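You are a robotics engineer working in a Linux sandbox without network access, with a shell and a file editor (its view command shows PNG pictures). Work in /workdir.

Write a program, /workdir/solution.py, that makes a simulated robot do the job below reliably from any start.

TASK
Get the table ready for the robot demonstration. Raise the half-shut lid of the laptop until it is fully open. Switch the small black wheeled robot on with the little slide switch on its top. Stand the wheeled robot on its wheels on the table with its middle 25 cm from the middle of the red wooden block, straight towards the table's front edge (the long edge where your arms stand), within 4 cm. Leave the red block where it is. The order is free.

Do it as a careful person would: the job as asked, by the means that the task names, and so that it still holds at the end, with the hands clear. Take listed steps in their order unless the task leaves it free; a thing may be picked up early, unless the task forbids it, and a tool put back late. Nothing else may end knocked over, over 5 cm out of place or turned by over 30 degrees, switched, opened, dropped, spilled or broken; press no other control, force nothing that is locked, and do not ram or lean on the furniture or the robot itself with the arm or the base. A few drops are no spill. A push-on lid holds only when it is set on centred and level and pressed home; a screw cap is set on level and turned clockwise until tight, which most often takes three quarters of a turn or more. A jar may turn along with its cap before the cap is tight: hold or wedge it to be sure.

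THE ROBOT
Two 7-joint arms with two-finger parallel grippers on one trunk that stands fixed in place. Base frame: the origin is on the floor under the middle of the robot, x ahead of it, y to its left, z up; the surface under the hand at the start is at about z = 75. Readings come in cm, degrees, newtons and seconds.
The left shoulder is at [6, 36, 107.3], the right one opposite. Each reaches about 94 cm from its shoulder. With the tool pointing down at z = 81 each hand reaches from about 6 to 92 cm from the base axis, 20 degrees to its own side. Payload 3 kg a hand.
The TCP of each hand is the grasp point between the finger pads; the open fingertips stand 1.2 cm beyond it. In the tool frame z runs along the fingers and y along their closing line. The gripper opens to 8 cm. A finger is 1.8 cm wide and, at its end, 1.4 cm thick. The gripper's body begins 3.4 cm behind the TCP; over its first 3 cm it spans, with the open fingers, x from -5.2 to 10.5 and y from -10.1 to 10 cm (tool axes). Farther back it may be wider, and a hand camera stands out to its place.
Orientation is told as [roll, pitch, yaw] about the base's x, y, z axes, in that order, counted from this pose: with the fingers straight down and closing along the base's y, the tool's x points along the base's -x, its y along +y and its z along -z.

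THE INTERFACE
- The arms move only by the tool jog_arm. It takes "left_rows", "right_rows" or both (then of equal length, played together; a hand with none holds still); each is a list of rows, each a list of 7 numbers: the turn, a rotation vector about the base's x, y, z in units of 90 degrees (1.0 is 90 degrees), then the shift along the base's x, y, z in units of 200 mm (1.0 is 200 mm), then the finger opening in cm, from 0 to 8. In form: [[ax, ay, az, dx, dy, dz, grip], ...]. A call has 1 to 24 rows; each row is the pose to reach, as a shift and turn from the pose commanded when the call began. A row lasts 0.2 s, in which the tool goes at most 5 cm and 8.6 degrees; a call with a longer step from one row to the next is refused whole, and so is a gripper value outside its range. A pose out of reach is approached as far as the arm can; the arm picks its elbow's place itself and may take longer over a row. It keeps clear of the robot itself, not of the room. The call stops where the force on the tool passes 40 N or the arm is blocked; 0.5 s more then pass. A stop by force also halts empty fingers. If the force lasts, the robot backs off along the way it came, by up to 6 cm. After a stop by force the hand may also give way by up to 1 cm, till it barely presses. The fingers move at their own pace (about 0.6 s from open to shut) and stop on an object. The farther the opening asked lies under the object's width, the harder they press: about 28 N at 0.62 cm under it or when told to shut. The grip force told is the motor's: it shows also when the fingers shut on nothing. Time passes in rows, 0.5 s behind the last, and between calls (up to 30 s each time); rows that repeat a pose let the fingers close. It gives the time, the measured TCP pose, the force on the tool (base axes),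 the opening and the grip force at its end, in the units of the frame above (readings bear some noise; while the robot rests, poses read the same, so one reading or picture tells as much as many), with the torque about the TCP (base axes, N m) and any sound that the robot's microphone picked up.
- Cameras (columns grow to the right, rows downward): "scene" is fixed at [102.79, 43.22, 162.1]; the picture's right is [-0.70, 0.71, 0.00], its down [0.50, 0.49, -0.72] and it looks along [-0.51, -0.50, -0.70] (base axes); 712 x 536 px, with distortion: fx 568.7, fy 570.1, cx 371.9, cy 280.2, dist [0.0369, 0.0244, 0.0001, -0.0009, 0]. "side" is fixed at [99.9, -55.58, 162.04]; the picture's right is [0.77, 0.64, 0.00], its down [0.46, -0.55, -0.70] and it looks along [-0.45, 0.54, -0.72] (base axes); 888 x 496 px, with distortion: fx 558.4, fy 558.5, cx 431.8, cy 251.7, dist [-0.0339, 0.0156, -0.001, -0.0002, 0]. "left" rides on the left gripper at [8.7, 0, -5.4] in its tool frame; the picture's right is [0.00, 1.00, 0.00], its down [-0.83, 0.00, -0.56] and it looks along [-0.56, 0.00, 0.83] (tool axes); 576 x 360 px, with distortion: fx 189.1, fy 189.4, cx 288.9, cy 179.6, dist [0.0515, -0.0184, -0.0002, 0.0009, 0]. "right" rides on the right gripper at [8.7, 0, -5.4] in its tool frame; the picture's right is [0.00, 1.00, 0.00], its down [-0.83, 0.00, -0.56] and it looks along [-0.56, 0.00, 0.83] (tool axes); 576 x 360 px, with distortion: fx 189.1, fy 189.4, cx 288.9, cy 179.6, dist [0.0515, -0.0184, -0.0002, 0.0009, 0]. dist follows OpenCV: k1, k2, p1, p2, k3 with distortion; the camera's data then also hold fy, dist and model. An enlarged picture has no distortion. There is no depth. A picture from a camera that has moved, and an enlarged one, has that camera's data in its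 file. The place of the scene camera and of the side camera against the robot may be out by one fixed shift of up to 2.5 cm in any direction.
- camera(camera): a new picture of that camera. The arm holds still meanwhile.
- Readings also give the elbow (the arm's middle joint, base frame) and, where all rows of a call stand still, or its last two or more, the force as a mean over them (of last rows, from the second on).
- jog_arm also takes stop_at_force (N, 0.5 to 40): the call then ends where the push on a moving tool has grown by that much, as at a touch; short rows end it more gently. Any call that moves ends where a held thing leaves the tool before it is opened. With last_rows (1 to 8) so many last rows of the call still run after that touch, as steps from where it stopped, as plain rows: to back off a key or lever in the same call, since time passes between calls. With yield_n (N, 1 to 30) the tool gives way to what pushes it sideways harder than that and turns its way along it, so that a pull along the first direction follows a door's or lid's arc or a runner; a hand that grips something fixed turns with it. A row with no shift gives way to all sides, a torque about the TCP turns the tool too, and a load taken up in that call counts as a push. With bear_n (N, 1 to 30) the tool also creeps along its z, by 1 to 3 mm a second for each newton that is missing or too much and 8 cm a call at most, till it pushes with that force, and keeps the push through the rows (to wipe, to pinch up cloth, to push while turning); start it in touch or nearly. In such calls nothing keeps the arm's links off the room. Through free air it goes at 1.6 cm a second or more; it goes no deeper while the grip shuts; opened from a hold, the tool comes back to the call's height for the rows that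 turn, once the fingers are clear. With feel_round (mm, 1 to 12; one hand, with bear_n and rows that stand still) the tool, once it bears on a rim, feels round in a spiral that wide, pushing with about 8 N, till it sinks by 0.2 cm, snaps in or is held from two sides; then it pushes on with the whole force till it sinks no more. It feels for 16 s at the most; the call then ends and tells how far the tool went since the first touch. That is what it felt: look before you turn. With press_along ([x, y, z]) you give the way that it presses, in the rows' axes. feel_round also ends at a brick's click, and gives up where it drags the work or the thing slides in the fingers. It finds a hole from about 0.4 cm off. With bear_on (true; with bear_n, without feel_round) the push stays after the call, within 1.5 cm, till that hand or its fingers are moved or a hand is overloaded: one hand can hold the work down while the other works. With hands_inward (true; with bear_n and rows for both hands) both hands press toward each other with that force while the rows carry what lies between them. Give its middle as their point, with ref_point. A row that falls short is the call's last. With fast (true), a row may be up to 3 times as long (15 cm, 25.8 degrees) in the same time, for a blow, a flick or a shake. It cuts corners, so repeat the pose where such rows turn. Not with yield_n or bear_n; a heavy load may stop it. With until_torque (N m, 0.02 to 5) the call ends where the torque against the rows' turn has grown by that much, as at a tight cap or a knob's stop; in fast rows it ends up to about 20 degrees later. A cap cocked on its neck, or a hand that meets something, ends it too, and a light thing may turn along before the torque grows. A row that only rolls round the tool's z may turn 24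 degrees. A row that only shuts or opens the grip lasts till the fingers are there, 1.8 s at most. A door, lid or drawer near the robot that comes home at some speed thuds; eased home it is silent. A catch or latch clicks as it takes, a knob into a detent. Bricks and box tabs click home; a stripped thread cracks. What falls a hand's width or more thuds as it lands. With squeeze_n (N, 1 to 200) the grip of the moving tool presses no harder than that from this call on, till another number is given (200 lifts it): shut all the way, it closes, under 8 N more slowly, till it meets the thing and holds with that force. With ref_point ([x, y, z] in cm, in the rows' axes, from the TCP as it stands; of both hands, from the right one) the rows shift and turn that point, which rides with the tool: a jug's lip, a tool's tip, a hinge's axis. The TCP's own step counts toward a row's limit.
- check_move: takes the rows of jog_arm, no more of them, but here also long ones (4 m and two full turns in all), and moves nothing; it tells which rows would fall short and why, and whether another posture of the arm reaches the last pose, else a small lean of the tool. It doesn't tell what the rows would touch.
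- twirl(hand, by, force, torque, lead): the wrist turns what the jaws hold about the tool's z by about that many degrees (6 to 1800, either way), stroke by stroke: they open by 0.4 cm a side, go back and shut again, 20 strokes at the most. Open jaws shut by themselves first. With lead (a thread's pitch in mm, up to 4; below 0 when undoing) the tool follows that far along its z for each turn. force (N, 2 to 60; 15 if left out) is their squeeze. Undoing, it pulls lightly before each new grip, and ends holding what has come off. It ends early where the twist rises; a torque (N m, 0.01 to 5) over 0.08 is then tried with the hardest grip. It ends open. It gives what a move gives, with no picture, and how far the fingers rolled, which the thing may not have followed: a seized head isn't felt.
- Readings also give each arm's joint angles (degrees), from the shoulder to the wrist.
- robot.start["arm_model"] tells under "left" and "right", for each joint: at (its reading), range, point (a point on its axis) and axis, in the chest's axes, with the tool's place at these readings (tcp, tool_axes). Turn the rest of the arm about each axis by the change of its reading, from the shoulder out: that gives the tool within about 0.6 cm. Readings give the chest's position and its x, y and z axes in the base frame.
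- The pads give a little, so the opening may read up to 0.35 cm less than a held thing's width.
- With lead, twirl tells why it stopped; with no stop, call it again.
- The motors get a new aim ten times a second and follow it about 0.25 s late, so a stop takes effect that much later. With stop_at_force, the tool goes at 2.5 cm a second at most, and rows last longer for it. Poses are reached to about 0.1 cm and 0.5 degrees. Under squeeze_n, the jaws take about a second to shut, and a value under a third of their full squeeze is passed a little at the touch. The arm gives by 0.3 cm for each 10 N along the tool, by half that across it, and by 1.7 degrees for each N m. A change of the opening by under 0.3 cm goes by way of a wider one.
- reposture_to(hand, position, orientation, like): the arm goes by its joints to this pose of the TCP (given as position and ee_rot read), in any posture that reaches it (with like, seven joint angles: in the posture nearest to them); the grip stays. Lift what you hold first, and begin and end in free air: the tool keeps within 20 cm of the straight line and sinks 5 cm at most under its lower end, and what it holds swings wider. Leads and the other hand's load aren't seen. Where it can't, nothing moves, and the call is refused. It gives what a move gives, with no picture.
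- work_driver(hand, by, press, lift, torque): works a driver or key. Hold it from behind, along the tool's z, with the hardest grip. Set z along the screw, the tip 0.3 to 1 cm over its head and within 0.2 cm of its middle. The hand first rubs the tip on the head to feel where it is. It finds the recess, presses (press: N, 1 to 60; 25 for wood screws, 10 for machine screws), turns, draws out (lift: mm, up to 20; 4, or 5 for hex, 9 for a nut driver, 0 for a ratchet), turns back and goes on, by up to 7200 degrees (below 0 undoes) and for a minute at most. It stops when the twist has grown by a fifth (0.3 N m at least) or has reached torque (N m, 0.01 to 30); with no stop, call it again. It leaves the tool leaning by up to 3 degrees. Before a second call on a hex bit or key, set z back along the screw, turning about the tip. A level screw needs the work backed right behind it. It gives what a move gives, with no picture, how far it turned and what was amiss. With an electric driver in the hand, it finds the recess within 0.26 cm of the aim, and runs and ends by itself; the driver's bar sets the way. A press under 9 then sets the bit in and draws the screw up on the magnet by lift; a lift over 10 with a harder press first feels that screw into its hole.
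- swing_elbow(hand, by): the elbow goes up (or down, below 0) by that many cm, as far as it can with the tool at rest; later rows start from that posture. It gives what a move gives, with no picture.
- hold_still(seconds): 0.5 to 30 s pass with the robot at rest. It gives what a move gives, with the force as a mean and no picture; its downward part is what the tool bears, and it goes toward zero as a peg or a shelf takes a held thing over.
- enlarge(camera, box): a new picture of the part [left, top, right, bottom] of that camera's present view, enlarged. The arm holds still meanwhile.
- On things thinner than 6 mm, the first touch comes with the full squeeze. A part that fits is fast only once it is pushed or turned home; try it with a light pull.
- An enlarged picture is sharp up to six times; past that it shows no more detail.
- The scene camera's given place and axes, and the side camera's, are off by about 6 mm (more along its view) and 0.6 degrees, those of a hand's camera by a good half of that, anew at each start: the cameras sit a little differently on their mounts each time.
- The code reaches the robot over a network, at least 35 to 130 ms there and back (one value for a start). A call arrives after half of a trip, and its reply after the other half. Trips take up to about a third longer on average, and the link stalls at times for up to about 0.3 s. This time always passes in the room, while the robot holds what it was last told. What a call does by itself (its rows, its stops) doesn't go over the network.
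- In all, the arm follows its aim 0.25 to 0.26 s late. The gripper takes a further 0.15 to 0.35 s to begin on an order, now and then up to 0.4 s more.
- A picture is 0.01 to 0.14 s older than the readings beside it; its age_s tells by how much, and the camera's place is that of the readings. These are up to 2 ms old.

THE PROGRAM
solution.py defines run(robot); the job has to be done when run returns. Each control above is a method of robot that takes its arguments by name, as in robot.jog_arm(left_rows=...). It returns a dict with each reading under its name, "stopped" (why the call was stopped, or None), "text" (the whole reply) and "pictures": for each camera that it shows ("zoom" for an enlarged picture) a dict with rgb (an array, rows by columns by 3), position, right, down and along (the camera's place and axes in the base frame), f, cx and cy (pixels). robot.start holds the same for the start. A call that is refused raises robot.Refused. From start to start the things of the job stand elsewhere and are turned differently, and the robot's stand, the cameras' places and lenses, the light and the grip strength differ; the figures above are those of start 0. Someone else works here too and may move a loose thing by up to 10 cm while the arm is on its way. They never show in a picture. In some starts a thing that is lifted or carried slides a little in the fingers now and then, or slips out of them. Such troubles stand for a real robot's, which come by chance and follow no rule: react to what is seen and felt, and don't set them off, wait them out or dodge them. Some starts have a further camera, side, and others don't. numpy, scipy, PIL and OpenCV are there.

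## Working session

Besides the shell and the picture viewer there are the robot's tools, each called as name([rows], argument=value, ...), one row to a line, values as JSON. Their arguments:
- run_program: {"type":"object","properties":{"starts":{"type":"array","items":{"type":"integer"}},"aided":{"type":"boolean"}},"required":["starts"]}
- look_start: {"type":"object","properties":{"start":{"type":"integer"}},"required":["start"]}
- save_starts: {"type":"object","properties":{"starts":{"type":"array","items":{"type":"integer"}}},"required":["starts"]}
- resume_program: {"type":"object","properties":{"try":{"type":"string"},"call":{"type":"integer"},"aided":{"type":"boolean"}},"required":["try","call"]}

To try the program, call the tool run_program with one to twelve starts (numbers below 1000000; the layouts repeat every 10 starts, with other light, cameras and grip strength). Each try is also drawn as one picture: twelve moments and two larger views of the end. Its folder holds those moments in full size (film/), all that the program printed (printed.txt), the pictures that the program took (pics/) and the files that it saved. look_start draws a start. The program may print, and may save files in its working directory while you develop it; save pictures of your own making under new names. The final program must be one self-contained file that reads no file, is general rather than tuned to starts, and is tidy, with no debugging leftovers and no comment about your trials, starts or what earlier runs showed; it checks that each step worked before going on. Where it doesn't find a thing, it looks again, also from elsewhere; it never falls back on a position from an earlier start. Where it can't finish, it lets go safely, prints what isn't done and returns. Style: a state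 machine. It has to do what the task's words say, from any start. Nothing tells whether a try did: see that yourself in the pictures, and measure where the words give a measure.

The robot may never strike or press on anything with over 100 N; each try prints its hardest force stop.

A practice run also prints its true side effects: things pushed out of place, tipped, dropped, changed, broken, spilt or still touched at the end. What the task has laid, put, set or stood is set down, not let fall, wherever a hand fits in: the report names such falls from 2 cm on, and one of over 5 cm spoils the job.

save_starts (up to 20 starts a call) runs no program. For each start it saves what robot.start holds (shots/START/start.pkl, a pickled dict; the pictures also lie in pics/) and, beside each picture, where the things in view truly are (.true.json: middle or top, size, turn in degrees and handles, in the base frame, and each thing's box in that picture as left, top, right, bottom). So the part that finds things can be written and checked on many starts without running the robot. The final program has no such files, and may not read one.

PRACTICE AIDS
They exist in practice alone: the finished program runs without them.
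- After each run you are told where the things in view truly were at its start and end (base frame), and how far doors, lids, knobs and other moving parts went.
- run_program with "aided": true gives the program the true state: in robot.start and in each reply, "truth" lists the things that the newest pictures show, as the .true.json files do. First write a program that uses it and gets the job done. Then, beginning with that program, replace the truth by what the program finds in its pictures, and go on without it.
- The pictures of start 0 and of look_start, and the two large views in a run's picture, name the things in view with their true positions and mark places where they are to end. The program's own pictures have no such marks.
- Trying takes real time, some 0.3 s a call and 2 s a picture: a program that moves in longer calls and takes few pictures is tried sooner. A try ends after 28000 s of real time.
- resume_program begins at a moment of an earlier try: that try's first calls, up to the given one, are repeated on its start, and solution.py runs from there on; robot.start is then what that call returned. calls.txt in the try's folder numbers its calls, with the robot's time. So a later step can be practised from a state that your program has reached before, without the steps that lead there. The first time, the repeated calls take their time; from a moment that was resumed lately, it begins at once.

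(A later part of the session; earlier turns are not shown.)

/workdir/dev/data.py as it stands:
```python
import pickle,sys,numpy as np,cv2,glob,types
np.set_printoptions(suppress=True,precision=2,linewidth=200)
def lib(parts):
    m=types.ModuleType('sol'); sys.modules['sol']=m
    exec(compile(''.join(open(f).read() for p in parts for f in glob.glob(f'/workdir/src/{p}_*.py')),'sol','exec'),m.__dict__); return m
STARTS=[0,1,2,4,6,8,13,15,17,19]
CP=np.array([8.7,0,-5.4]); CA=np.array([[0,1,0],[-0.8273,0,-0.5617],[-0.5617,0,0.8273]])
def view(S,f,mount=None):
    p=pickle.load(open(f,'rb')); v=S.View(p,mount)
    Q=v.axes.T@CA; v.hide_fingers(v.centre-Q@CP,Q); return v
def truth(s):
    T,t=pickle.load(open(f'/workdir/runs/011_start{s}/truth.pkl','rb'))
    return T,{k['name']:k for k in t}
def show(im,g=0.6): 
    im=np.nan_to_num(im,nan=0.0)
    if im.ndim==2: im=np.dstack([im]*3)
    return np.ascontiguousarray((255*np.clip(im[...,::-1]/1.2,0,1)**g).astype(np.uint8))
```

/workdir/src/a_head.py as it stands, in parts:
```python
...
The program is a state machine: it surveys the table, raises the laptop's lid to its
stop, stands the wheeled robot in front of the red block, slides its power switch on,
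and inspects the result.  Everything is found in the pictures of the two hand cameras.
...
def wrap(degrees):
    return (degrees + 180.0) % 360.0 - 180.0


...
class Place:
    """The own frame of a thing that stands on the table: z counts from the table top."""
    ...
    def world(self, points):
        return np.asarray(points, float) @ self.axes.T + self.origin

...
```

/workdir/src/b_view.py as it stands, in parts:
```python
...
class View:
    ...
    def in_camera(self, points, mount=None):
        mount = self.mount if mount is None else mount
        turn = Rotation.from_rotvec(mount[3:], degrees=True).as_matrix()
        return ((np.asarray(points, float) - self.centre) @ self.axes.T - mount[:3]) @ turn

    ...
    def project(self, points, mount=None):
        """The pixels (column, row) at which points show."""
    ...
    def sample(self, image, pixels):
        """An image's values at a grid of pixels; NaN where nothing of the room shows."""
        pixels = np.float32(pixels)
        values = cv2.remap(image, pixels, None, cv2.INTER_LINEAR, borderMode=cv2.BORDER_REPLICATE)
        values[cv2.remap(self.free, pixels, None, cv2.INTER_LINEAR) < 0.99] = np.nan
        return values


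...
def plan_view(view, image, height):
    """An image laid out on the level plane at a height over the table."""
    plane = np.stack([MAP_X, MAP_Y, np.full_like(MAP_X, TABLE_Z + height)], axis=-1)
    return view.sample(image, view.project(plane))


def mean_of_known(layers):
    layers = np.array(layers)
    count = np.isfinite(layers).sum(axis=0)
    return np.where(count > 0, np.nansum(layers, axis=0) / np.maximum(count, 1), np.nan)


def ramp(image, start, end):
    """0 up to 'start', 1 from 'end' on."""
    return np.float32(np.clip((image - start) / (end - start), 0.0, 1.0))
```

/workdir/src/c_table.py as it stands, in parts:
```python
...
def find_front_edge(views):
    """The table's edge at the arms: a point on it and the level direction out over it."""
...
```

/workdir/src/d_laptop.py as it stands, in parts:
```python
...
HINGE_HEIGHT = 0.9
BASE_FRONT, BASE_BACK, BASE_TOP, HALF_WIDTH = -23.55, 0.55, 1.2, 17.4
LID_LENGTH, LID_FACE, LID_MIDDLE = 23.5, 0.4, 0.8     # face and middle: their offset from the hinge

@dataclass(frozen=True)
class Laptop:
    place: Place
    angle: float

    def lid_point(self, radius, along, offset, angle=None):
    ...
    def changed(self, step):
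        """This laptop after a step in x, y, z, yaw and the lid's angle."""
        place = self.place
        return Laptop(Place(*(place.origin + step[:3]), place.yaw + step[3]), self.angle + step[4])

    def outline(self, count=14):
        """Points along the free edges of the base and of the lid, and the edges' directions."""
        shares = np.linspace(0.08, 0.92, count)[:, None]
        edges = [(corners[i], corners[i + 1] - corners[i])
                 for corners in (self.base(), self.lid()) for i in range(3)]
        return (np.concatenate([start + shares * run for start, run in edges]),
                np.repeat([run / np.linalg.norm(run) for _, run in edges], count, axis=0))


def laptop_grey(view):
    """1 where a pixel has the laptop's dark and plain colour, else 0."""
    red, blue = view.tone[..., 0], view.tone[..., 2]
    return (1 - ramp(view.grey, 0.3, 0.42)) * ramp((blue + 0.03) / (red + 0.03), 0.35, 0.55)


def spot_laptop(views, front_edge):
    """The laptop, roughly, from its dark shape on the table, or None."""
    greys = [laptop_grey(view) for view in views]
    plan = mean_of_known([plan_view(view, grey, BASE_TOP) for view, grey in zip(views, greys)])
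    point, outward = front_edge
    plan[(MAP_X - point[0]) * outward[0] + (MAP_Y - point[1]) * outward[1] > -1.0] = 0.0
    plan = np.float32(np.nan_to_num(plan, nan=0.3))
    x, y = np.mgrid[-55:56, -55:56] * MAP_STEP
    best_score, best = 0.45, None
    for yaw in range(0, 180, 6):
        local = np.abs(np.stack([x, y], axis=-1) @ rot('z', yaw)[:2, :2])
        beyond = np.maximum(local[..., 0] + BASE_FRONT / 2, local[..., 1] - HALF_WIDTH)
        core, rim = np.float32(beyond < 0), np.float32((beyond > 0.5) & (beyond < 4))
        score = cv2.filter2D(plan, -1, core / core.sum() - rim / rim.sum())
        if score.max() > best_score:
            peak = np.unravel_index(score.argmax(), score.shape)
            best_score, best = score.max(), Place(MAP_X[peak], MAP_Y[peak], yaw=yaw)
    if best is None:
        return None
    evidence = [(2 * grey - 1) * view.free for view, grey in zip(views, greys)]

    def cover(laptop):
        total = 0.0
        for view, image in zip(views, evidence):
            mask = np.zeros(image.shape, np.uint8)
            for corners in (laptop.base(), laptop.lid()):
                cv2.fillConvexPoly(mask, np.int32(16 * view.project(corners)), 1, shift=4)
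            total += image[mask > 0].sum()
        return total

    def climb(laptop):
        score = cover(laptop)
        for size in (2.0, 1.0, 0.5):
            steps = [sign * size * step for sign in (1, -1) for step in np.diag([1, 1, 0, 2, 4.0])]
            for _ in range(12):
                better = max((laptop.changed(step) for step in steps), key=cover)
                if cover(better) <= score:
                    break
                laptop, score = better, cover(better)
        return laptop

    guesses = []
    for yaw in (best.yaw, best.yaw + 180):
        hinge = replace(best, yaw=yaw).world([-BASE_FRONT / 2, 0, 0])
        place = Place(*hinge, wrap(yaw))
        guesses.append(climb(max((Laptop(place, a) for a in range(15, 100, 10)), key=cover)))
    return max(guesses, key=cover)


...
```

View /workdir/dev/a.png

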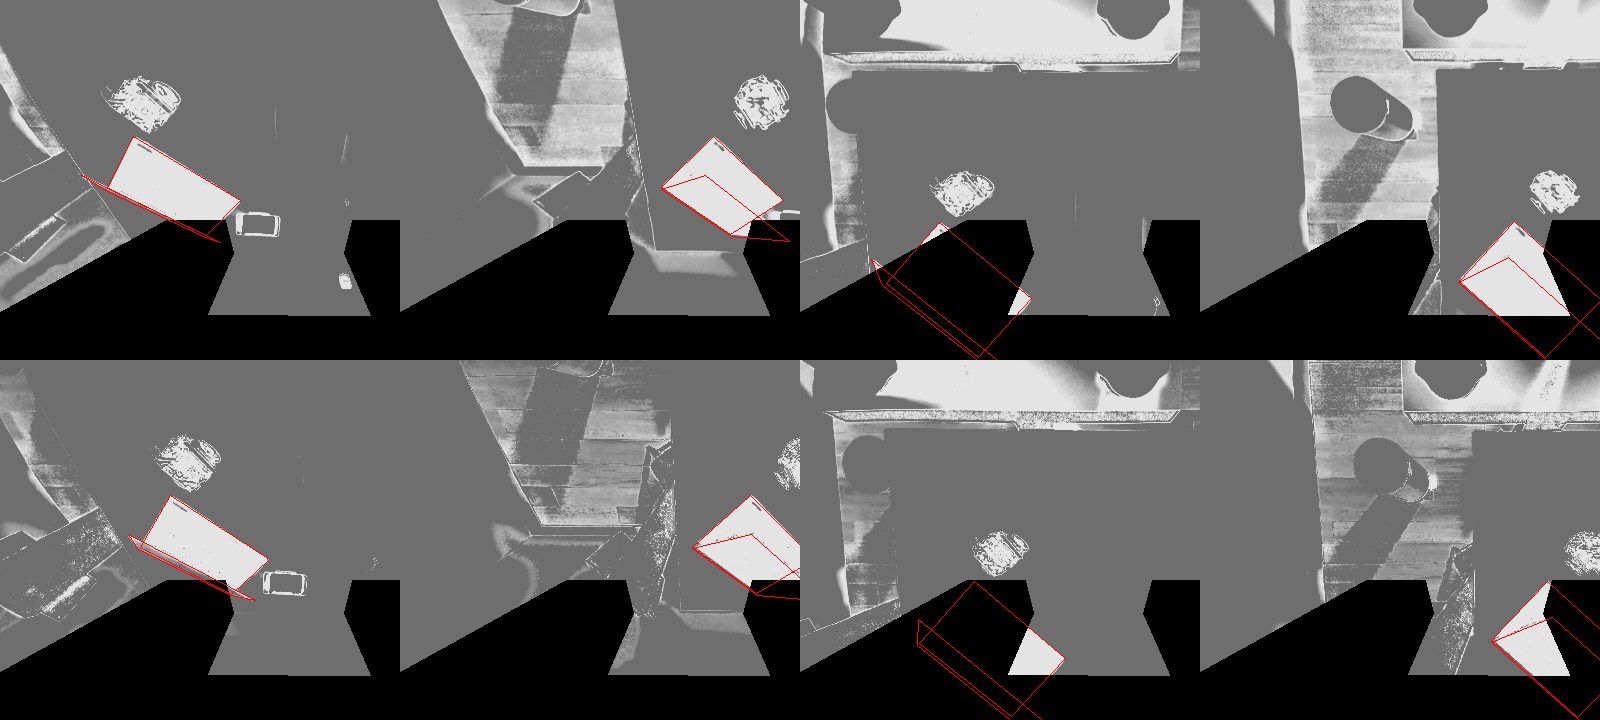

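```bash
cd /workdir && python - <<'E'
s=open('src/d_laptop.py').read()
a=s.index('def laptop_grey')
s=s[:a]+'''def spot_laptop(views, front_edge):
    """The middle and turn of the laptop's dark oblong on the table, or None."""
    layers = []
    for view in views:
        red, blue = view.tone[..., 0], view.tone[..., 2]
        plain = ramp((blue + 0.03) / (red + 0.03), 0.35, 0.55)
        layers.append(plan_view(view, plain * (1 - ramp(view.grey, 0.3, 0.42)), BASE_TOP))
    plan = np.float32(np.nan_to_num(mean_of_known(layers), nan=0.3))
    point, outward = front_edge
    plan[(MAP_X - point[0]) * outward[0] + (MAP_Y - point[1]) * outward[1] > -1.0] = 0.0
    grid = np.stack(np.mgrid[-55:56, -55:56], axis=-1) * MAP_STEP
    best_score, best = 0.5, None
    for yaw in range(0, 180, 4):
        local = np.abs(grid @ rot('z', yaw)[:2, :2])
        beyond = np.maximum(local[..., 0] + BASE_FRONT / 2, local[..., 1] - HALF_WIDTH)
        core, rim = np.float32(beyond < 0), np.float32((beyond > 0.5) & (beyond < 4))
        score = cv2.filter2D(plan, -1, core / core.sum() - rim / rim.sum())
        if score.max() > best_score:
            peak = np.unravel_index(score.argmax(), score.shape)
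            best_score, best = score.max(), Place(MAP_X[peak], MAP_Y[peak], yaw=yaw)
    return best


def edge_marks(view, smooth, laptop, mount, reach):
    """Where the picture shows an edge within 'reach' of the points of the laptop's outline.

    Gives those points' numbers, the pixels found and the edges' normals in cm per pixel.
    """
    points, directions = laptop.outline()
    pixels = view.project(points, mount)
    run = view.project(points + 0.1 * directions, mount) - pixels + 1e-9
    normals = run[:, ::-1] * [1, -1] / np.linalg.norm(run, axis=1, keepdims=True)
    scale = np.maximum(view.in_camera(points, mount)[:, 2:], 1.0) / view.focal[0]
    across = np.linspace(-1, 1, 41)
    lines = pixels[:, None] + (across * (reach / scale + 2))[..., None] * normals[:, None]
    contrast = np.linalg.norm(view.sample(smooth, lines + 1.5 * normals[:, None])
                              - view.sample(smooth, lines - 1.5 * normals[:, None]), axis=2)
    contrast *= 1 - 0.4 * across ** 2
    found = np.flatnonzero((contrast.max(axis=1) > 0.06) & ~laptop.hides(points, view.centre))
    return found, lines[found, contrast[found].argmax(axis=1)], (normals * scale)[found]


def fit_laptop(views, laptop):
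    """Fit the outline to the edges in one camera's pictures.

    Gives the laptop and how many points of the base's and of the lid's outline were met.
    """
    smooth = [cv2.GaussianBlur(np.sqrt(view.tone), (0, 0), 0.8) for view in views]
    mount = np.zeros(6)
    for reach in (2.0, 1.2, 0.7, 0.5):
        marks = [edge_marks(view, image, laptop, mount, reach) for view, image in zip(views, smooth)]

        def misses(state):
            points = laptop.changed(state[:5]).outline()[0]
            return np.concatenate([((view.project(points[found], state[5:]) - pixels) * normals).sum(1)
                                   for view, (found, pixels, normals) in zip(views, marks)])

        def cost(state):
            height = laptop.place.z + state[2] - TABLE_Z
            return np.r_[misses(state), 0.3 * state[5:] / MOUNT_SPREAD, height, 0.01 * state[:5]]

        state = least_squares(cost, np.r_[np.zeros(5), mount], loss='soft_l1', f_scale=0.2,
                              ftol=1e-3).x
        met = np.concatenate([mark[0] for mark in marks])[np.abs(misses(state)) < 0.4]
        laptop, mount = laptop.changed(state[:5]), state[5:]
    on_lid = met >= 3 * EDGE_POINTS
    return laptop, int(np.sum(~on_lid)), int(np.sum(on_lid))


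def find_laptop(views, spot):
    """The laptop near a spot, whichever side its hinge is on and however open it is, or None."""
    guesses = []
    for yaw in (spot.yaw, spot.yaw + 180):
        hinge = replace(spot, yaw=yaw).world([-BASE_FRONT / 2, 0, 0])
        guesses += [Laptop(Place(*hinge, wrap(yaw)), angle) for angle in range(20, 140, 10)]
    fits = [fit_laptop(views, guess) for guess in guesses]
    fits = [fit for fit in fits if 12 < fit[0].angle < 150 and min(fit[1:]) > EDGE_POINTS * len(views)]
    return max(fits, key=lambda fit: fit[1] + fit[2])[0] if fits else None

'''
s=s.replace('''    def outline(self, count=14):
        """Points along the free edges of the base and of the lid, and the edges' directions."""
        shares = np.linspace(0.08, 0.92, count)[:, None]''','''    def hides(self, points, eye):
        """Which points of the outline lie behind the lid (or nearly) as seen from 'eye'."""
        turn = rot('y', self.angle)
        ends, start = ((self.place.local(p) - HINGE_HEIGHT * UP) @ turn - LID_MIDDLE * UP
                       for p in (points, eye))
        share = start[2] / (start[2] - ends[:, 2] + 1e-9)
        hit = start + share[:, None] * (ends - start)
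        return ((share > 0) & (share < 0.99) & (np.abs(hit[:, 1]) < HALF_WIDTH + 1)
                & (hit[:, 0] < 1) & (hit[:, 0] > -LID_LENGTH - 1))

    def outline(self):
        """Points along the free edges of the base and of the lid, and the edges' directions."""
        shares = np.linspace(0.08, 0.92, EDGE_POINTS)[:, None]''').replace('for _, run in edges], count, axis=0','for _, run in edges], EDGE_POINTS, axis=0')
s=s.replace("\n\n\n@dataclass(frozen=True)\nclass Laptop","\nEDGE_POINTS = 14\n\n\n@dataclass(frozen=True)\nclass Laptop")
open('src/d_laptop.py','w').write(s)
E
cat > dev/t2.py <<'E'
from data import *
import time
S=lib('abcd')
for s in STARTS:
    T,_=truth(s); H=np.array(T['laptop lid']['pivot'])
    V=[view(S,f'runs/011_start{s}/{n}.pkl') for n in('sl0','sr0','sl1','sr1')]
    e=S.find_front_edge(V); l=S.spot_laptop(V,e)
    C=[view(S,f'runs/011_start{s}/{n}.pkl') for n in('lap0','lap1')]
    log=[]; f=S.fit_laptop
    def spy(v,g): r=f(v,g); log.append((r[1]+r[2],r[1],r[2],round(r[0].place.yaw),round(r[0].angle))); return r
    S.fit_laptop=spy
    t=time.time(); l2=S.find_laptop(C,l); t2=time.time()-t; S.fit_laptop=f
    print(s,l2.place.origin+[0,0,.9]-H,round(l2.place.yaw+42,2),round(l2.angle,2),round(t2,1),sorted(set(log))[::-1][:6])
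E
python dev/t2.py
```

```text
0 [0.05 0.61 0.04] -0.61 34.87 1.4 [(132, 56, 76, -43, 35), (131, 56, 75, -43, 35), (93, 61, 32, -42, 60), (77, 59, 18, -43, 69), (75, 59, 16, 137, 109), (75, 48, 27, -42, 49)]
1 [0.08 0.38 0.13] -0.94 34.76 1.4 [(133, 55, 78, -43, 35), (131, 55, 76, -43, 35), (96, 60, 36, -42, 59), (77, 63, 14, -44, 68), (77, 44, 33, 138, 91), (76, 60, 16, 137, 108)]
2 [-0.03  0.52  0.11] -0.46 34.8 1.4 [(130, 54, 76, -42, 35), (129, 54, 75, -43, 35), (91, 60, 31, -43, 60), (81, 55, 26, -43, 50), (78, 59, 19, 138, 108), (77, 59, 18, -43, 69)]
4 [0.14 0.48 0.16] -0.24 35.01 1.4 [(135, 57, 78, -42, 35), (133, 57, 76, -42, 35), (94, 62, 32, -42, 60), (79, 57, 22, -42, 49), (78, 62, 16, -43, 68), (76, 59, 17, 137, 108)]
6 [-0.01  0.32  0.1 ] -0.69 34.68 1.4 [(133, 55, 78, -43, 35), (130, 54, 76, -43, 35), (90, 61, 29, -42, 60), (81, 59, 22, -43, 50), (77, 44, 33, 138, 91), (75, 62, 13, -41, 72)]
8 [0.31 0.35 0.04] -0.11 34.56 1.4 [(131, 54, 77, -42, 35), (130, 53, 77, -42, 35), (90, 61, 29, -43, 60), (79, 56, 23, -42, 49), (76, 58, 18, -42, 72), (75, 59, 16, 137, 108)]
13 [0.03 0.47 0.13] -0.5 34.86 1.5 [(132, 55, 77, -42, 35), (93, 60, 33, -42, 59), (82, 59, 23, -42, 50), (80, 45, 35, 138, 92), (79, 61, 18, 137, 109), (77, 63, 14, -43, 75)]
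15 [-0.04  0.41  0.11] -0.4 34.83 1.5 [(132, 54, 78, -42, 35), (131, 54, 77, -42, 35), (89, 61, 28, -42, 60), (80, 57, 23, -43, 50), (76, 60, 16, 137, 108), (76, 60, 16, -43, 72)]
17 [-0.14  0.12  0.23] -1.01 34.88 1.5 [(133, 56, 77, -43, 35), (130, 54, 76, -43, 35), (94, 62, 32, -43, 60), (83, 59, 24, -43, 50), (78, 63, 15, -43, 71), (76, 59, 17, 137, 108)]
19 [0.08 0.38 0.16] -0.78 34.79 1.5 [(131, 55, 76, -43, 35), (90, 62, 28, -42, 60), (85, 59, 26, -42, 50), (80, 63, 17, -43, 68), (78, 45, 33, 138, 90), (77, 61, 16, 137, 109)]
```

```bash
cd /workdir && cat > dev/t4.py <<'E'
from data import *
S=lib('abcd')
mount=np.array([0.047,0.263,0.928,-0.502,0.204,0.574])
P=S.Place(54,-9.7,75,40)
u,v=np.meshgrid(np.arange(-8,7,0.0166),np.arange(6.5,-6.5,-0.0166))
ims=[]
for s,n,z in((6,'w0',9.2),(6,'w5',9.2)):
    T,_=truth(s); c=T['wheeled robot']['centre']; P=S.Place(c[0],c[1],75,40)
    V=view(S,f'runs/011_start{s}/{n}.pkl')
    im=show(V.sample(V.tone,V.project(P.world(np.stack([u,v,u*0+z],-1))))*1.6,0.55)
    for k in range(-8,8):
        x=int((k+8)/0.0166); cv2.line(im,(x,0),(x,12),(255,0,0),1); cv2.putText(im,str(k),(x,26),0,.5,(255,0,0))
        y=int((6.5-k)/0.0166); cv2.line(im,(0,y),(12,y),(255,0,0),1); cv2.putText(im,str(k),(14,y),0,.5,(255,0,0))
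        for j in range(-6,7): cv2.circle(im,(x,int((6.5-j)/0.0166)),1,(255,255,0),-1)
    ims.append(im)
cv2.imwrite('dev/a.png',np.hstack(ims))
E
python dev/t4.py
```

```text
(no output)
```

View /workdir/dev/a.png

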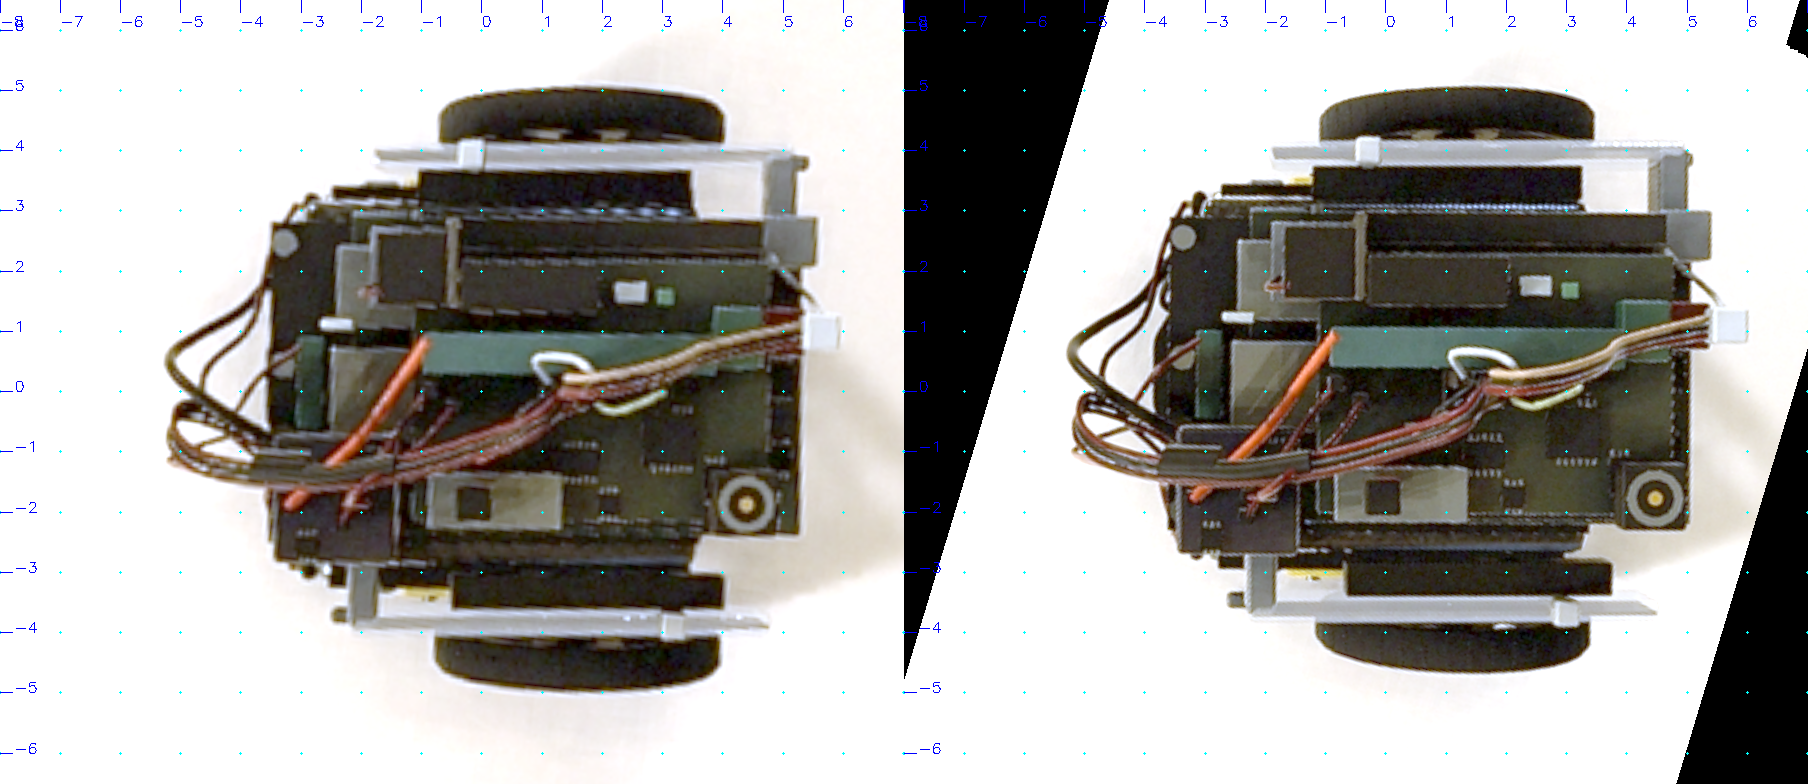

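```bash
cd /workdir && cat > src/e_rover.py <<'E'

# ------------------------------------------------------------------------ wheeled robot

# The wheeled robot ("rover") has its x towards the end with the round socket, away from the caster.
ROVER_RADIUS, ROVER_HEIGHT, BOARD_HEIGHT = 7.0, 12.7, 9.0
KNOB_OFF, KNOB_ON = np.array([-0.12, -1.82, 9.87]), np.array([0.58, -1.82, 9.87])
POWER_LAMP = np.array([3.0, 1.6, 9.1])

BLACK, BOARD, GREY, WHITE = (.13, .13, .12), (.18, .2, .15), (.42, .42, .4), (.6, .6, .6)
TEAL, ORANGE, BROWN, BRASS = (.27, .37, .33), (.75, .37, .23), (.4, .25, .21), (.69, .58, .35)
ROVER_TOP = [       # its look from above: oblongs (x, x, y, y), discs (x, y, radius) and wires
    ('oblong', (-0.8, 3.9, 4.1, 4.9), BLACK), ('oblong', (-0.8, 3.9, -4.9, -4.1), BLACK),
    ('oblong', (-0.8, 3.7, -3.6, 3.6), BLACK), ('oblong', (-3.9, 5.2, -2.7, 3.1), BLACK),
    ('oblong', (-1.1, 4.7, -2.25, 2.2), BOARD), ('oblong', (-2.4, -1.2, -0.6, 0.8), GREY),
    ('oblong', (-2.4, -1.7, 1.2, 2.5), GREY), ('oblong', (-0.9, 4.5, 0.34, 0.95), TEAL),
    ('oblong', (-0.9, 1.27, -2.24, -1.34), GREY), ('oblong', (-0.38, 0.15, -2.09, -1.55), BLACK),
    ('oblong', (3.68, 4.74, -2.31, -1.25), BLACK), ('disc', (4.21, -1.78, 0.45), GREY),
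    ('disc', (4.21, -1.78, 0.28), BLACK), ('disc', (4.21, -1.78, 0.12), BRASS),
    ('oblong', (2.17, 2.65, 1.46, 1.78), WHITE), ('oblong', (2.87, 3.13, 1.46, 1.7), TEAL),
    ('disc', (-3.41, 2.61, 0.23), GREY),
    ('wire', ((-3.15, -1.8), (-0.9, 0.83)), ORANGE),
    ('wire', ((-5.0, -0.8), (-2.5, -1.3), (0.0, -0.8), (1.5, 0.1), (5.3, 1.0)), BROWN),
    ('wire', ((-3.5, 2.0), (-5.1, 0.5), (-3.5, -0.9)), BLACK)]
LANDMARKS = [       # a point on a flat part, and half the size of the patch round it
    ((4.21, -1.78, 9.57), (0.5, 0.5)), ((2.6, 1.62, 9.11), (0.65, 0.35)),
    ((0.2, -1.79, 9.3), (1.3, 0.62)), ((-3.41, 2.61, 7.14), (0.36, 0.36))]


def patch_grid(middle, half, step):
    """A level grid of points round 'middle': x grows with the column, y with the row."""
    x, y = (np.arange(-round(size / step), round(size / step) + 1) * step for size in half)
    return np.stack(np.meshgrid(x, y, [0.0]), axis=-1)[:, :, 0] + middle


def draw_rover(step=0.02, half=7.0):
    image = np.full((2 * round(half / step) + 1,) * 2 + (3,), 0.9, np.float32)
    for kind, shape, colour in ROVER_TOP:
        at = np.int32(np.round((np.array(shape) + half) / step))
        if kind == 'oblong':
            image[at[2]:at[3] + 1, at[0]:at[1] + 1] = colour
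        elif kind == 'disc':
            cv2.circle(image, at[:2].tolist(), round(shape[2] / step), colour, -1)
        else:
            cv2.polylines(image, [at], False, colour, round(0.3 / step))
    image = cv2.GaussianBlur(image, (0, 0), 0.04 / step)
    return lambda points: cv2.remap(image, np.float32((points[..., :2] + half) / step), None,
                                    cv2.INTER_LINEAR, borderMode=cv2.BORDER_REPLICATE)


drawn_rover = draw_rover()


def seen_patch(view, place, middle, half, step):
    """A level patch of the rover as a picture shows it, in the drawing's shades."""
    pixels = view.project(place.world(patch_grid(middle, half, step)))
    return np.sqrt(np.nan_to_num(view.sample(view.tone, pixels), nan=0.8))


def match_rover(view, near, reach):
    """The rover's rough place within 'reach' of another, in a picture from above, or None."""
    step, half, dull = 0.1, 5.5, 0.5
    frame = replace(near, yaw=0.0)
    seen = seen_patch(view, frame, BOARD_HEIGHT * UP, (reach + half,) * 2, step)
    seen = cv2.GaussianBlur(np.minimum(seen, dull), (0, 0), 1.2)
    grid = patch_grid(np.zeros(3), (half, half), step)
    best_score, best = 0.6, None
    for yaw in range(-180, 180, 3):
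        drawn = cv2.GaussianBlur(np.minimum(drawn_rover(grid @ rot('z', yaw)), dull), (0, 0), 1.2)
        _, score, _, (column, row) = cv2.minMaxLoc(cv2.matchTemplate(seen, drawn, cv2.TM_CCOEFF_NORMED))
        if score > best_score:
            best_score = score
            best = Place(near.x + column * step - reach, near.y + row * step - reach, near.z, yaw)
    return best


def find_landmarks(view, place, reach):
    """The rover's landmarks that show within 'reach' of where 'place' puts them, with their pixels."""
    step, marks = 0.025, []
    for point, half in LANDMARKS:
        drawn = drawn_rover(patch_grid(point, half, step))
        seen = seen_patch(view, place, point, np.add(half, reach), step)
        scores = cv2.matchTemplate(np.minimum(seen, 0.7), drawn, cv2.TM_CCOEFF_NORMED)
        _, score, _, peak = cv2.minMaxLoc(scores)
        shift = (np.array(peak) - (np.array(scores.shape[::-1]) - 1) / 2) * step
        if score > 0.62 and np.abs(shift).max() < reach - step:
            marks.append((point, view.project(place.world(np.add(point, [*shift, 0.0])))))
    return marks


class RoverGauge:
    """Measures the rover with one hand's camera, and learns how that camera sits on its mount."""

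    def __init__(self):
        self.mount = np.zeros(6)
        self.table_z = TABLE_Z
        self.settled = []           # (place, sightings) of earlier stands of the rover

    def misses(self, place, sightings, mount):
        """How far each sighting lies from its landmark, in cm across the line of sight."""
        rows = [(view.project(place.world(point), mount) - pixel)
                * view.in_camera(place.world(point), mount)[2] / view.focal
                for view, point, pixel in sightings]
        return np.reshape(rows, (-1, 2))

    def adjust(self, stands):
        """The places and the mount that fit all sightings best."""
        def unpack(state):
            return [(Place(x, y, state[6], yaw), sightings) for (x, y, yaw), (_, sightings)
                    in zip(state[7:].reshape(-1, 3), stands)]

        def cost(state):
            misses = [self.misses(*stand, state[:6]).ravel() / 0.04 for stand in unpack(state)]
            return np.concatenate([*misses, state[:6] / MOUNT_SPREAD, [(state[6] - TABLE_Z) / 0.3]])

        start = np.concatenate([self.mount, [self.table_z], *([p.x, p.y, p.yaw] for p, _ in stands)])
        state = least_squares(cost, start, loss='soft_l1').x
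        return unpack(state), state[:6]

    def measure(self, views, place):
        """The rover's exact place near a rough one, or None where the pictures don't agree on one."""
        mount = self.mount
        for reach in (1.2, 0.5):
            sightings = []
            for view in views:
                view.mount = mount
                sightings += [(view, *mark) for mark in find_landmarks(view, place, reach)]
            if len(sightings) < 3:
                return None
            stands, mount = self.adjust([*self.settled, (place, sightings)])
            place = stands[-1][0]
        close = np.linalg.norm(self.misses(place, sightings, mount), axis=1) < 0.15
        sightings = [sighting for sighting, good in zip(sightings, close) if good]
        if len(sightings) < 3 or any(sum(s[0] is view for s in sightings) < 2 for view in views):
            return None
        if len(views) > 1:
            self.settled = [*stands[:-1][-2:], (place, sightings)]
            self.mount, self.table_z = mount, place.z
        return place


def is_switched_on(view, place):
    """Whether the knob stands at its far end and the power lamp glows, in a picture from above."""
    def shade(point, half):
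        return seen_patch(view, place, point, (half, half), 0.025).reshape(-1, 3)

    knob_over = shade(KNOB_ON, 0.15).mean() < shade(KNOB_OFF, 0.15).mean()
    return bool(knob_over and np.percentile(shade(POWER_LAMP, 0.2)[:, 1], 85) > 0.62)

E
cat > dev/t5.py <<'E'
from data import *
import time
S=lib('abcde')
ims=[]
for s in STARTS:
    T,t=truth(s); c=np.array(T['wheeled robot']['centre']); P=S.Place(c[0],c[1],75,40)
    V=[view(S,f'runs/011_start{s}/w{n}.pkl') for n in range(6)]
    t0=time.time(); r=S.match_rover(V[0],S.Place(c[0]+.7,c[1]-.4),3); t1=time.time()-t0
    G=S.RoverGauge(); t0=time.time(); p=G.measure(V,r); t2=time.time()-t0
    if p is None: print(s,'none',r); continue
    st=G.settled[-1][1]; m=G.misses(p,st,G.mount)
    print(s,P.local(r.origin)[:2],r.yaw,'|',P.local(p.origin),round(p.yaw,2),G.mount,len(st),'rms',np.sqrt((m**2).mean()).round(3),S.is_switched_on(V[0],p),round(t1,1),round(t2,1),[sum(x[0] is v for x in st) for v in V])
    if s in (0,6):
        for v in V:
            im=show(v.tone*1.6,.55)
            for vv,pt,px in st:
                if vv is v: cv2.drawMarker(im,tuple(np.int32(np.round(px))),(0,255,0),cv2.MARKER_CROSS,10); 
            for pt,_ in S.LANDMARKS: cv2.circle(im,tuple(np.int32(np.round(v.project(p.world(pt))))),9,(255,0,255),1)
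            ims.append(im[:356])
cv2.imwrite('dev/a.png',np.vstack([np.hstack(ims[i:i+3]) for i in range(0,len(ims),3)]))
E
python dev/t5.py
```

```text
0 [0.28 0.02] 42 | [0.01 0.07 0.03] 40.39 [-0.    0.09  0.79 -0.17  0.06  0.16] 16 rms 0.023 False 0.4 0.3 [3, 3, 3, 2, 2, 3]
1 [ 0.32 -0.4 ] 42 | [ 0.07 -0.05  0.01] 40.23 [-0.31  0.03  1.38 -0.24  0.11  0.05] 16 rms 0.025 False 0.4 0.3 [3, 3, 3, 2, 2, 3]
2 [-0.12 -0.29] 42 | [ 0.03 -0.05  0.05] 40.06 [-0.03 -0.24  0.47 -0.01 -0.28  0.07] 15 rms 0.023 False 0.4 0.3 [3, 3, 2, 2, 2, 3]
4 [-0.22  0.05] 42 | [ 0.02 -0.09  0.04] 40.21 [-0.01 -0.45  0.03 -0.21  0.3   0.15] 16 rms 0.022 False 0.4 0.3 [3, 3, 3, 2, 2, 3]
6 [ 0.08 -0.06] 42 | [0.01 0.04 0.02] 40.15 [-0.13 -0.08  0.57 -0.2   0.16  0.06] 15 rms 0.022 False 0.4 0.3 [3, 3, 2, 2, 2, 3]
8 [0.42 0.04] 42 | [ 0.09 -0.03  0.09] 40.18 [ 0.18  0.09  1.05 -0.25 -0.17  0.05] 16 rms 0.023 False 0.4 0.3 [3, 3, 3, 2, 2, 3]
13 [ 0.23 -0.19] 42 | [0.02 0.05 0.08] 40.19 [-0.14  0.11  1.42  0.1  -0.09  0.08] 16 rms 0.019 False 0.4 0.3 [3, 3, 3, 2, 2, 3]
15 [-0.27 -0.17] 42 | [-0.05 -0.02  0.04] 40.37 [-0.06 -0.26  1.06  0.18 -0.06  0.12] 16 rms 0.021 False 0.4 0.3 [3, 3, 3, 2, 2, 3]
17 [-0.05 -0.22] 42 | [-0.06 -0.03 -0.01] 40.45 [-0.26 -0.06  0.32 -0.23  0.15  0.08] 16 rms 0.019 False 0.4 0.3 [3, 3, 3, 2, 2, 3]
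19 [ 0.51 -0.17] 42 | [ 0.05 -0.01  0.04] 40.24 [-0.1   0.16  0.66 -0.6   0.    0.07] 16 rms 0.02 False 0.4 0.3 [3, 3, 3, 2, 2, 3]
```

View /workdir/dev/a.png

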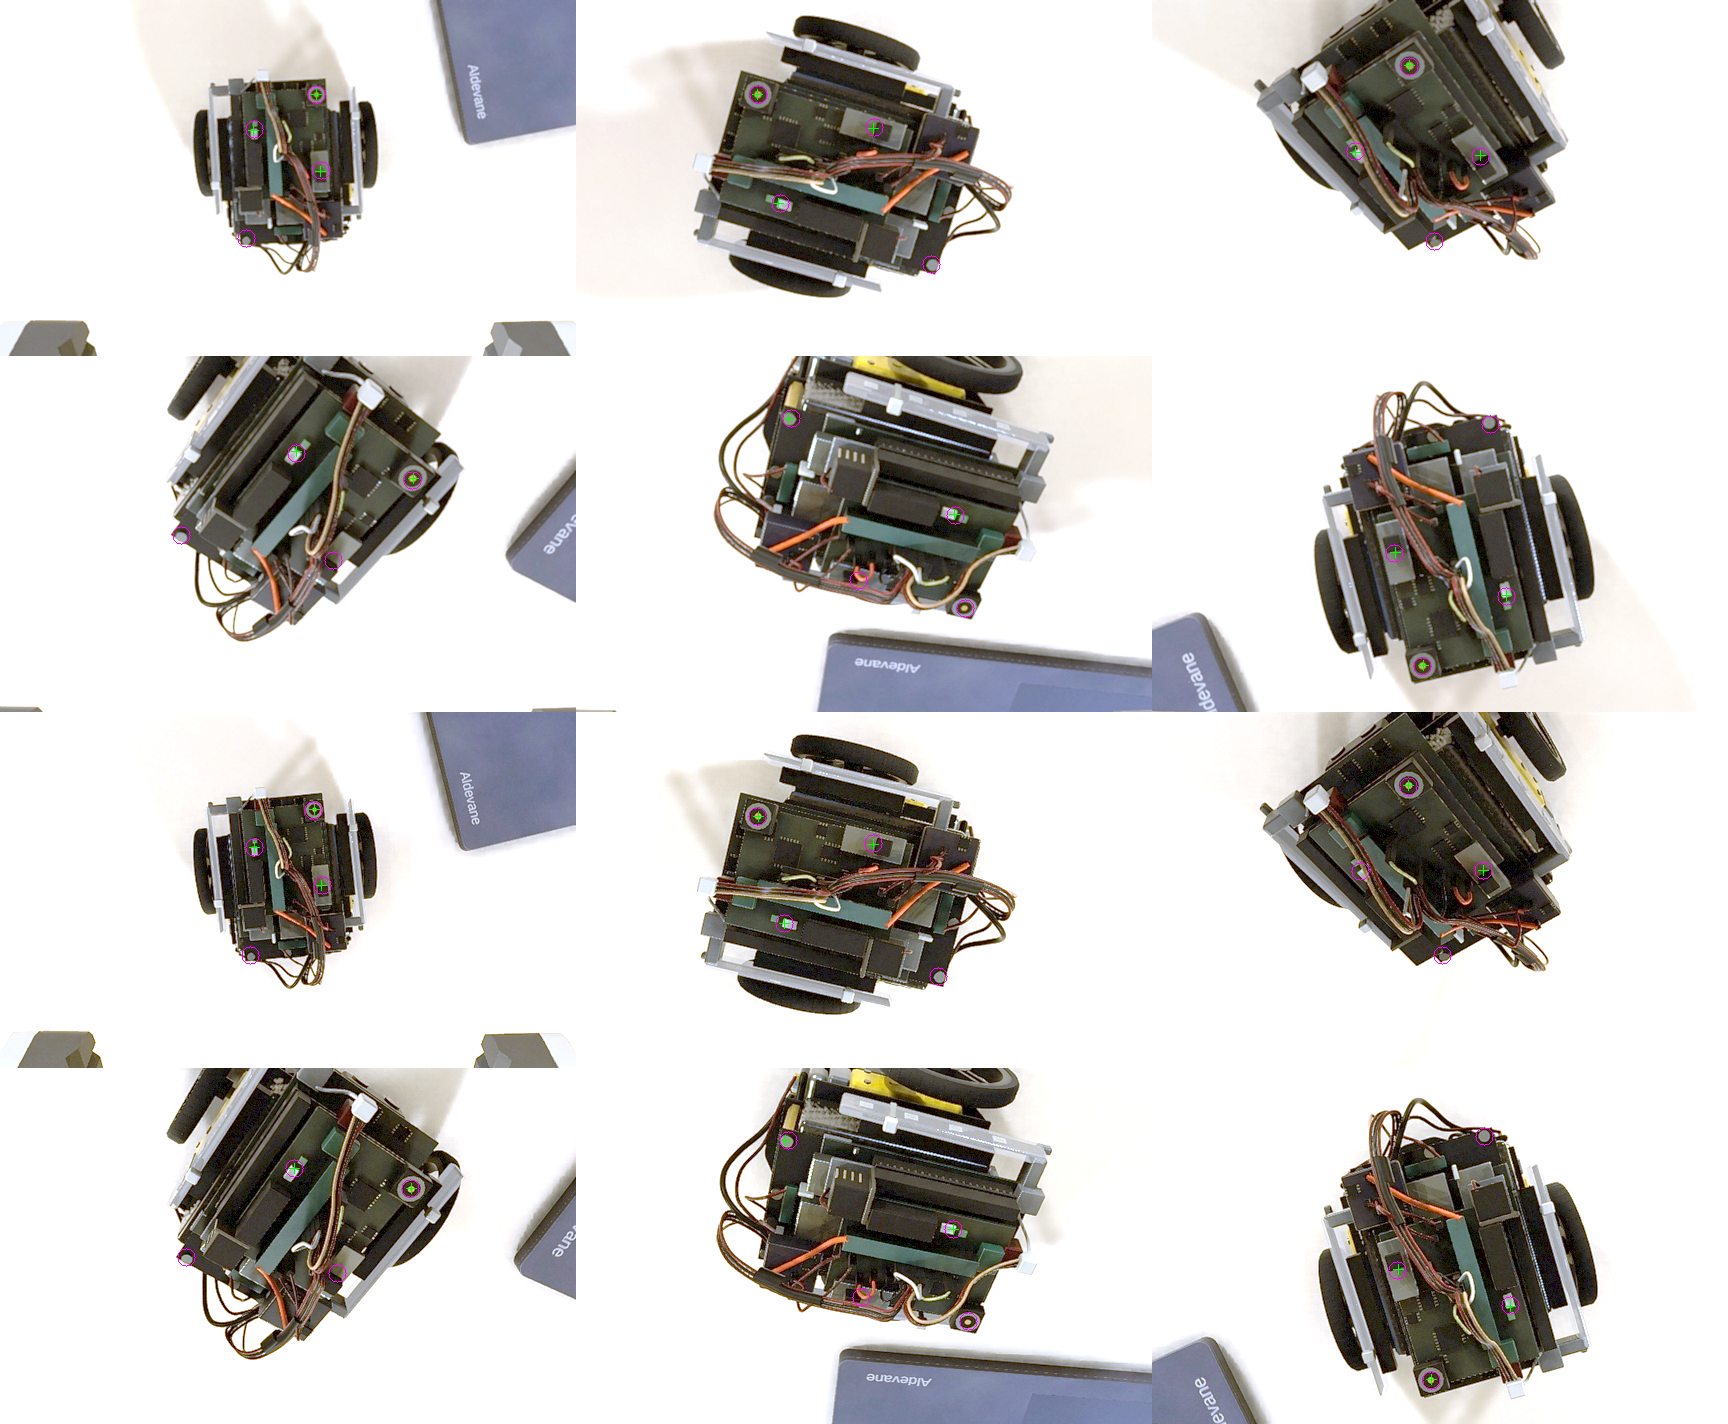

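```bash
cd /workdir && cat > dev/t6.py <<'E'
from data import *
from scipy.optimize import least_squares
S=lib('abcde')
S.LANDMARKS[3]=((-3.41, 2.61, 7.14), (0.3, 0.3))
idx={p:i for i,(p,_) in enumerate(S.LANDMARKS)}
D=[]
for s in STARTS:
    T,t=truth(s); c=np.array(T['wheeled robot']['centre']); P=S.Place(c[0],c[1],75,40)
    V=[view(S,f'runs/011_start{s}/w{n}.pkl') for n in range(6)]
    G=S.RoverGauge(); p=G.measure(V,P); st=G.settled[-1][1]
    D.append((P,st,G.mount)); print(s,np.bincount([idx[x[1]] for x in st],minlength=4),{k:(P.local(v['centre']),[P.local(h) for h in v.get('handles',[])]) for k,v in t.items() if 'switch' in k})
for prior in (0.5,50):
  def cost(x):
    L=x[:12].reshape(4,3); r=[]
    for k,(P,st,_) in enumerate(D):
        m=x[12+8*k:18+8*k]; d=x[18+8*k:20+8*k]; PP=S.Place(P.x+d[0],P.y+d[1],75,40)
        for v,pt,px in st:
            w=PP.world(L[idx[pt]]); r.append((v.project(w,m)-px)*v.in_camera(w,m)[2]/v.focal/0.025)
        r+= [m/np.array([.3,.3,prior,.35,.35,.35]),d/0.03]
    r.append((x[:12]-x0[:12])*0.1)
    return np.concatenate(r)
  x0=np.r_[np.ravel([p for p,_ in S.LANDMARKS]),np.concatenate([np.r_[m,0,0] for _,_,m in D])]
  r=least_squares(cost,x0,loss='soft_l1'); print(prior,r.cost); print(r.x[:12].reshape(4,3)); print(r.x[12:].reshape(-1,8))
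E
python dev/t6.py
```

```text
0 [5 6 4 1] {'robot power switch': (array([-0.12, -1.86,  9.6 ]), [array([-0.12, -1.86,  9.7 ])])}
1 [5 6 4 1] {'robot power switch': (array([-0.12, -1.86,  9.6 ]), [array([-0.12, -1.86,  9.7 ])])}
2 [5 6 3 2] {'robot power switch': (array([-0.12, -1.86,  9.6 ]), [array([-0.12, -1.86,  9.7 ])])}
4 [5 6 4 2] {'robot power switch': (array([-0.12, -1.86,  9.6 ]), [array([-0.12, -1.86,  9.7 ])])}
6 [5 5 4 1] {'robot power switch': (array([-0.12, -1.86,  9.6 ]), [array([-0.12, -1.86,  9.7 ])])}
8 [5 6 4 1] {'robot power switch': (array([-0.12, -1.86,  9.6 ]), [array([-0.12, -1.86,  9.7 ])])}
13 [5 6 4 1] {'robot power switch': (array([-0.12, -1.86,  9.6 ]), [array([-0.12, -1.86,  9.7 ])])}
15 [5 6 4 1] {'robot power switch': (array([-0.12, -1.86,  9.6 ]), [array([-0.12, -1.86,  9.7 ])])}
17 [5 6 4 1] {'robot power switch': (array([-0.12, -1.86,  9.6 ]), [array([-0.12, -1.86,  9.7 ])])}
19 [5 6 4 1] {'robot power switch': (array([-0.12, -1.86,  9.6 ]), [array([-0.12, -1.86,  9.7 ])])}
0.5 68.55033590416312
[[ 4.36 -1.83  9.58]
 [ 2.69  1.67  9.16]
 [ 0.24 -1.83  9.32]
 [-3.57  2.62  7.1 ]]
[[-0.03  0.15  0.17 -0.02  0.12  0.26 -0.06  0.06]
 [-0.35  0.03  0.79 -0.22  0.18  0.01  0.06 -0.  ]
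 [ 0.02 -0.23 -0.19  0.08 -0.42 -0.18  0.04 -0.02]
 [-0.02 -0.5  -0.65 -0.28  0.32 -0.02  0.06 -0.05]
 [-0.14 -0.03 -0.07 -0.07  0.16  0.03 -0.03  0.03]
 [ 0.14  0.05  0.5  -0.31 -0.06  0.08  0.07  0.01]
 [-0.14  0.09  0.85  0.1  -0.09 -0.01 -0.04  0.04]
 [-0.02 -0.26  0.42  0.21 -0.18  0.21 -0.04 -0.05]
 [-0.28  0.01 -0.33 -0.07  0.18  0.19 -0.05 -0.06]
 [-0.14  0.18  0.04 -0.56  0.1  -0.03  0.02  0.02]]
50 64.81149996452322
[[ 4.34 -1.82  9.57]
 [ 2.67  1.66  9.16]
 [ 0.23 -1.82  9.32]
 [-3.55  2.6   7.12]]
[[-0.03  0.14  0.31 -0.05  0.11  0.25 -0.06  0.06]
 [-0.35  0.03  0.92 -0.24  0.18  0.02  0.06 -0.  ]
 [ 0.02 -0.23 -0.06  0.05 -0.42 -0.18  0.04 -0.02]
 [-0.02 -0.5  -0.52 -0.29  0.32 -0.02  0.06 -0.05]
 [-0.13 -0.05  0.06 -0.1   0.16  0.03 -0.03  0.03]
 [ 0.14  0.03  0.63 -0.34 -0.07  0.08  0.07  0.01]
 [-0.14  0.08  0.97  0.07 -0.09 -0.01 -0.04  0.04]
 [-0.02 -0.26  0.55  0.18 -0.18  0.21 -0.04 -0.05]
 [-0.28 -0.   -0.2  -0.1   0.18  0.19 -0.05 -0.06]
 [-0.13  0.16  0.18 -0.58  0.09 -0.03  0.02  0.02]]
```

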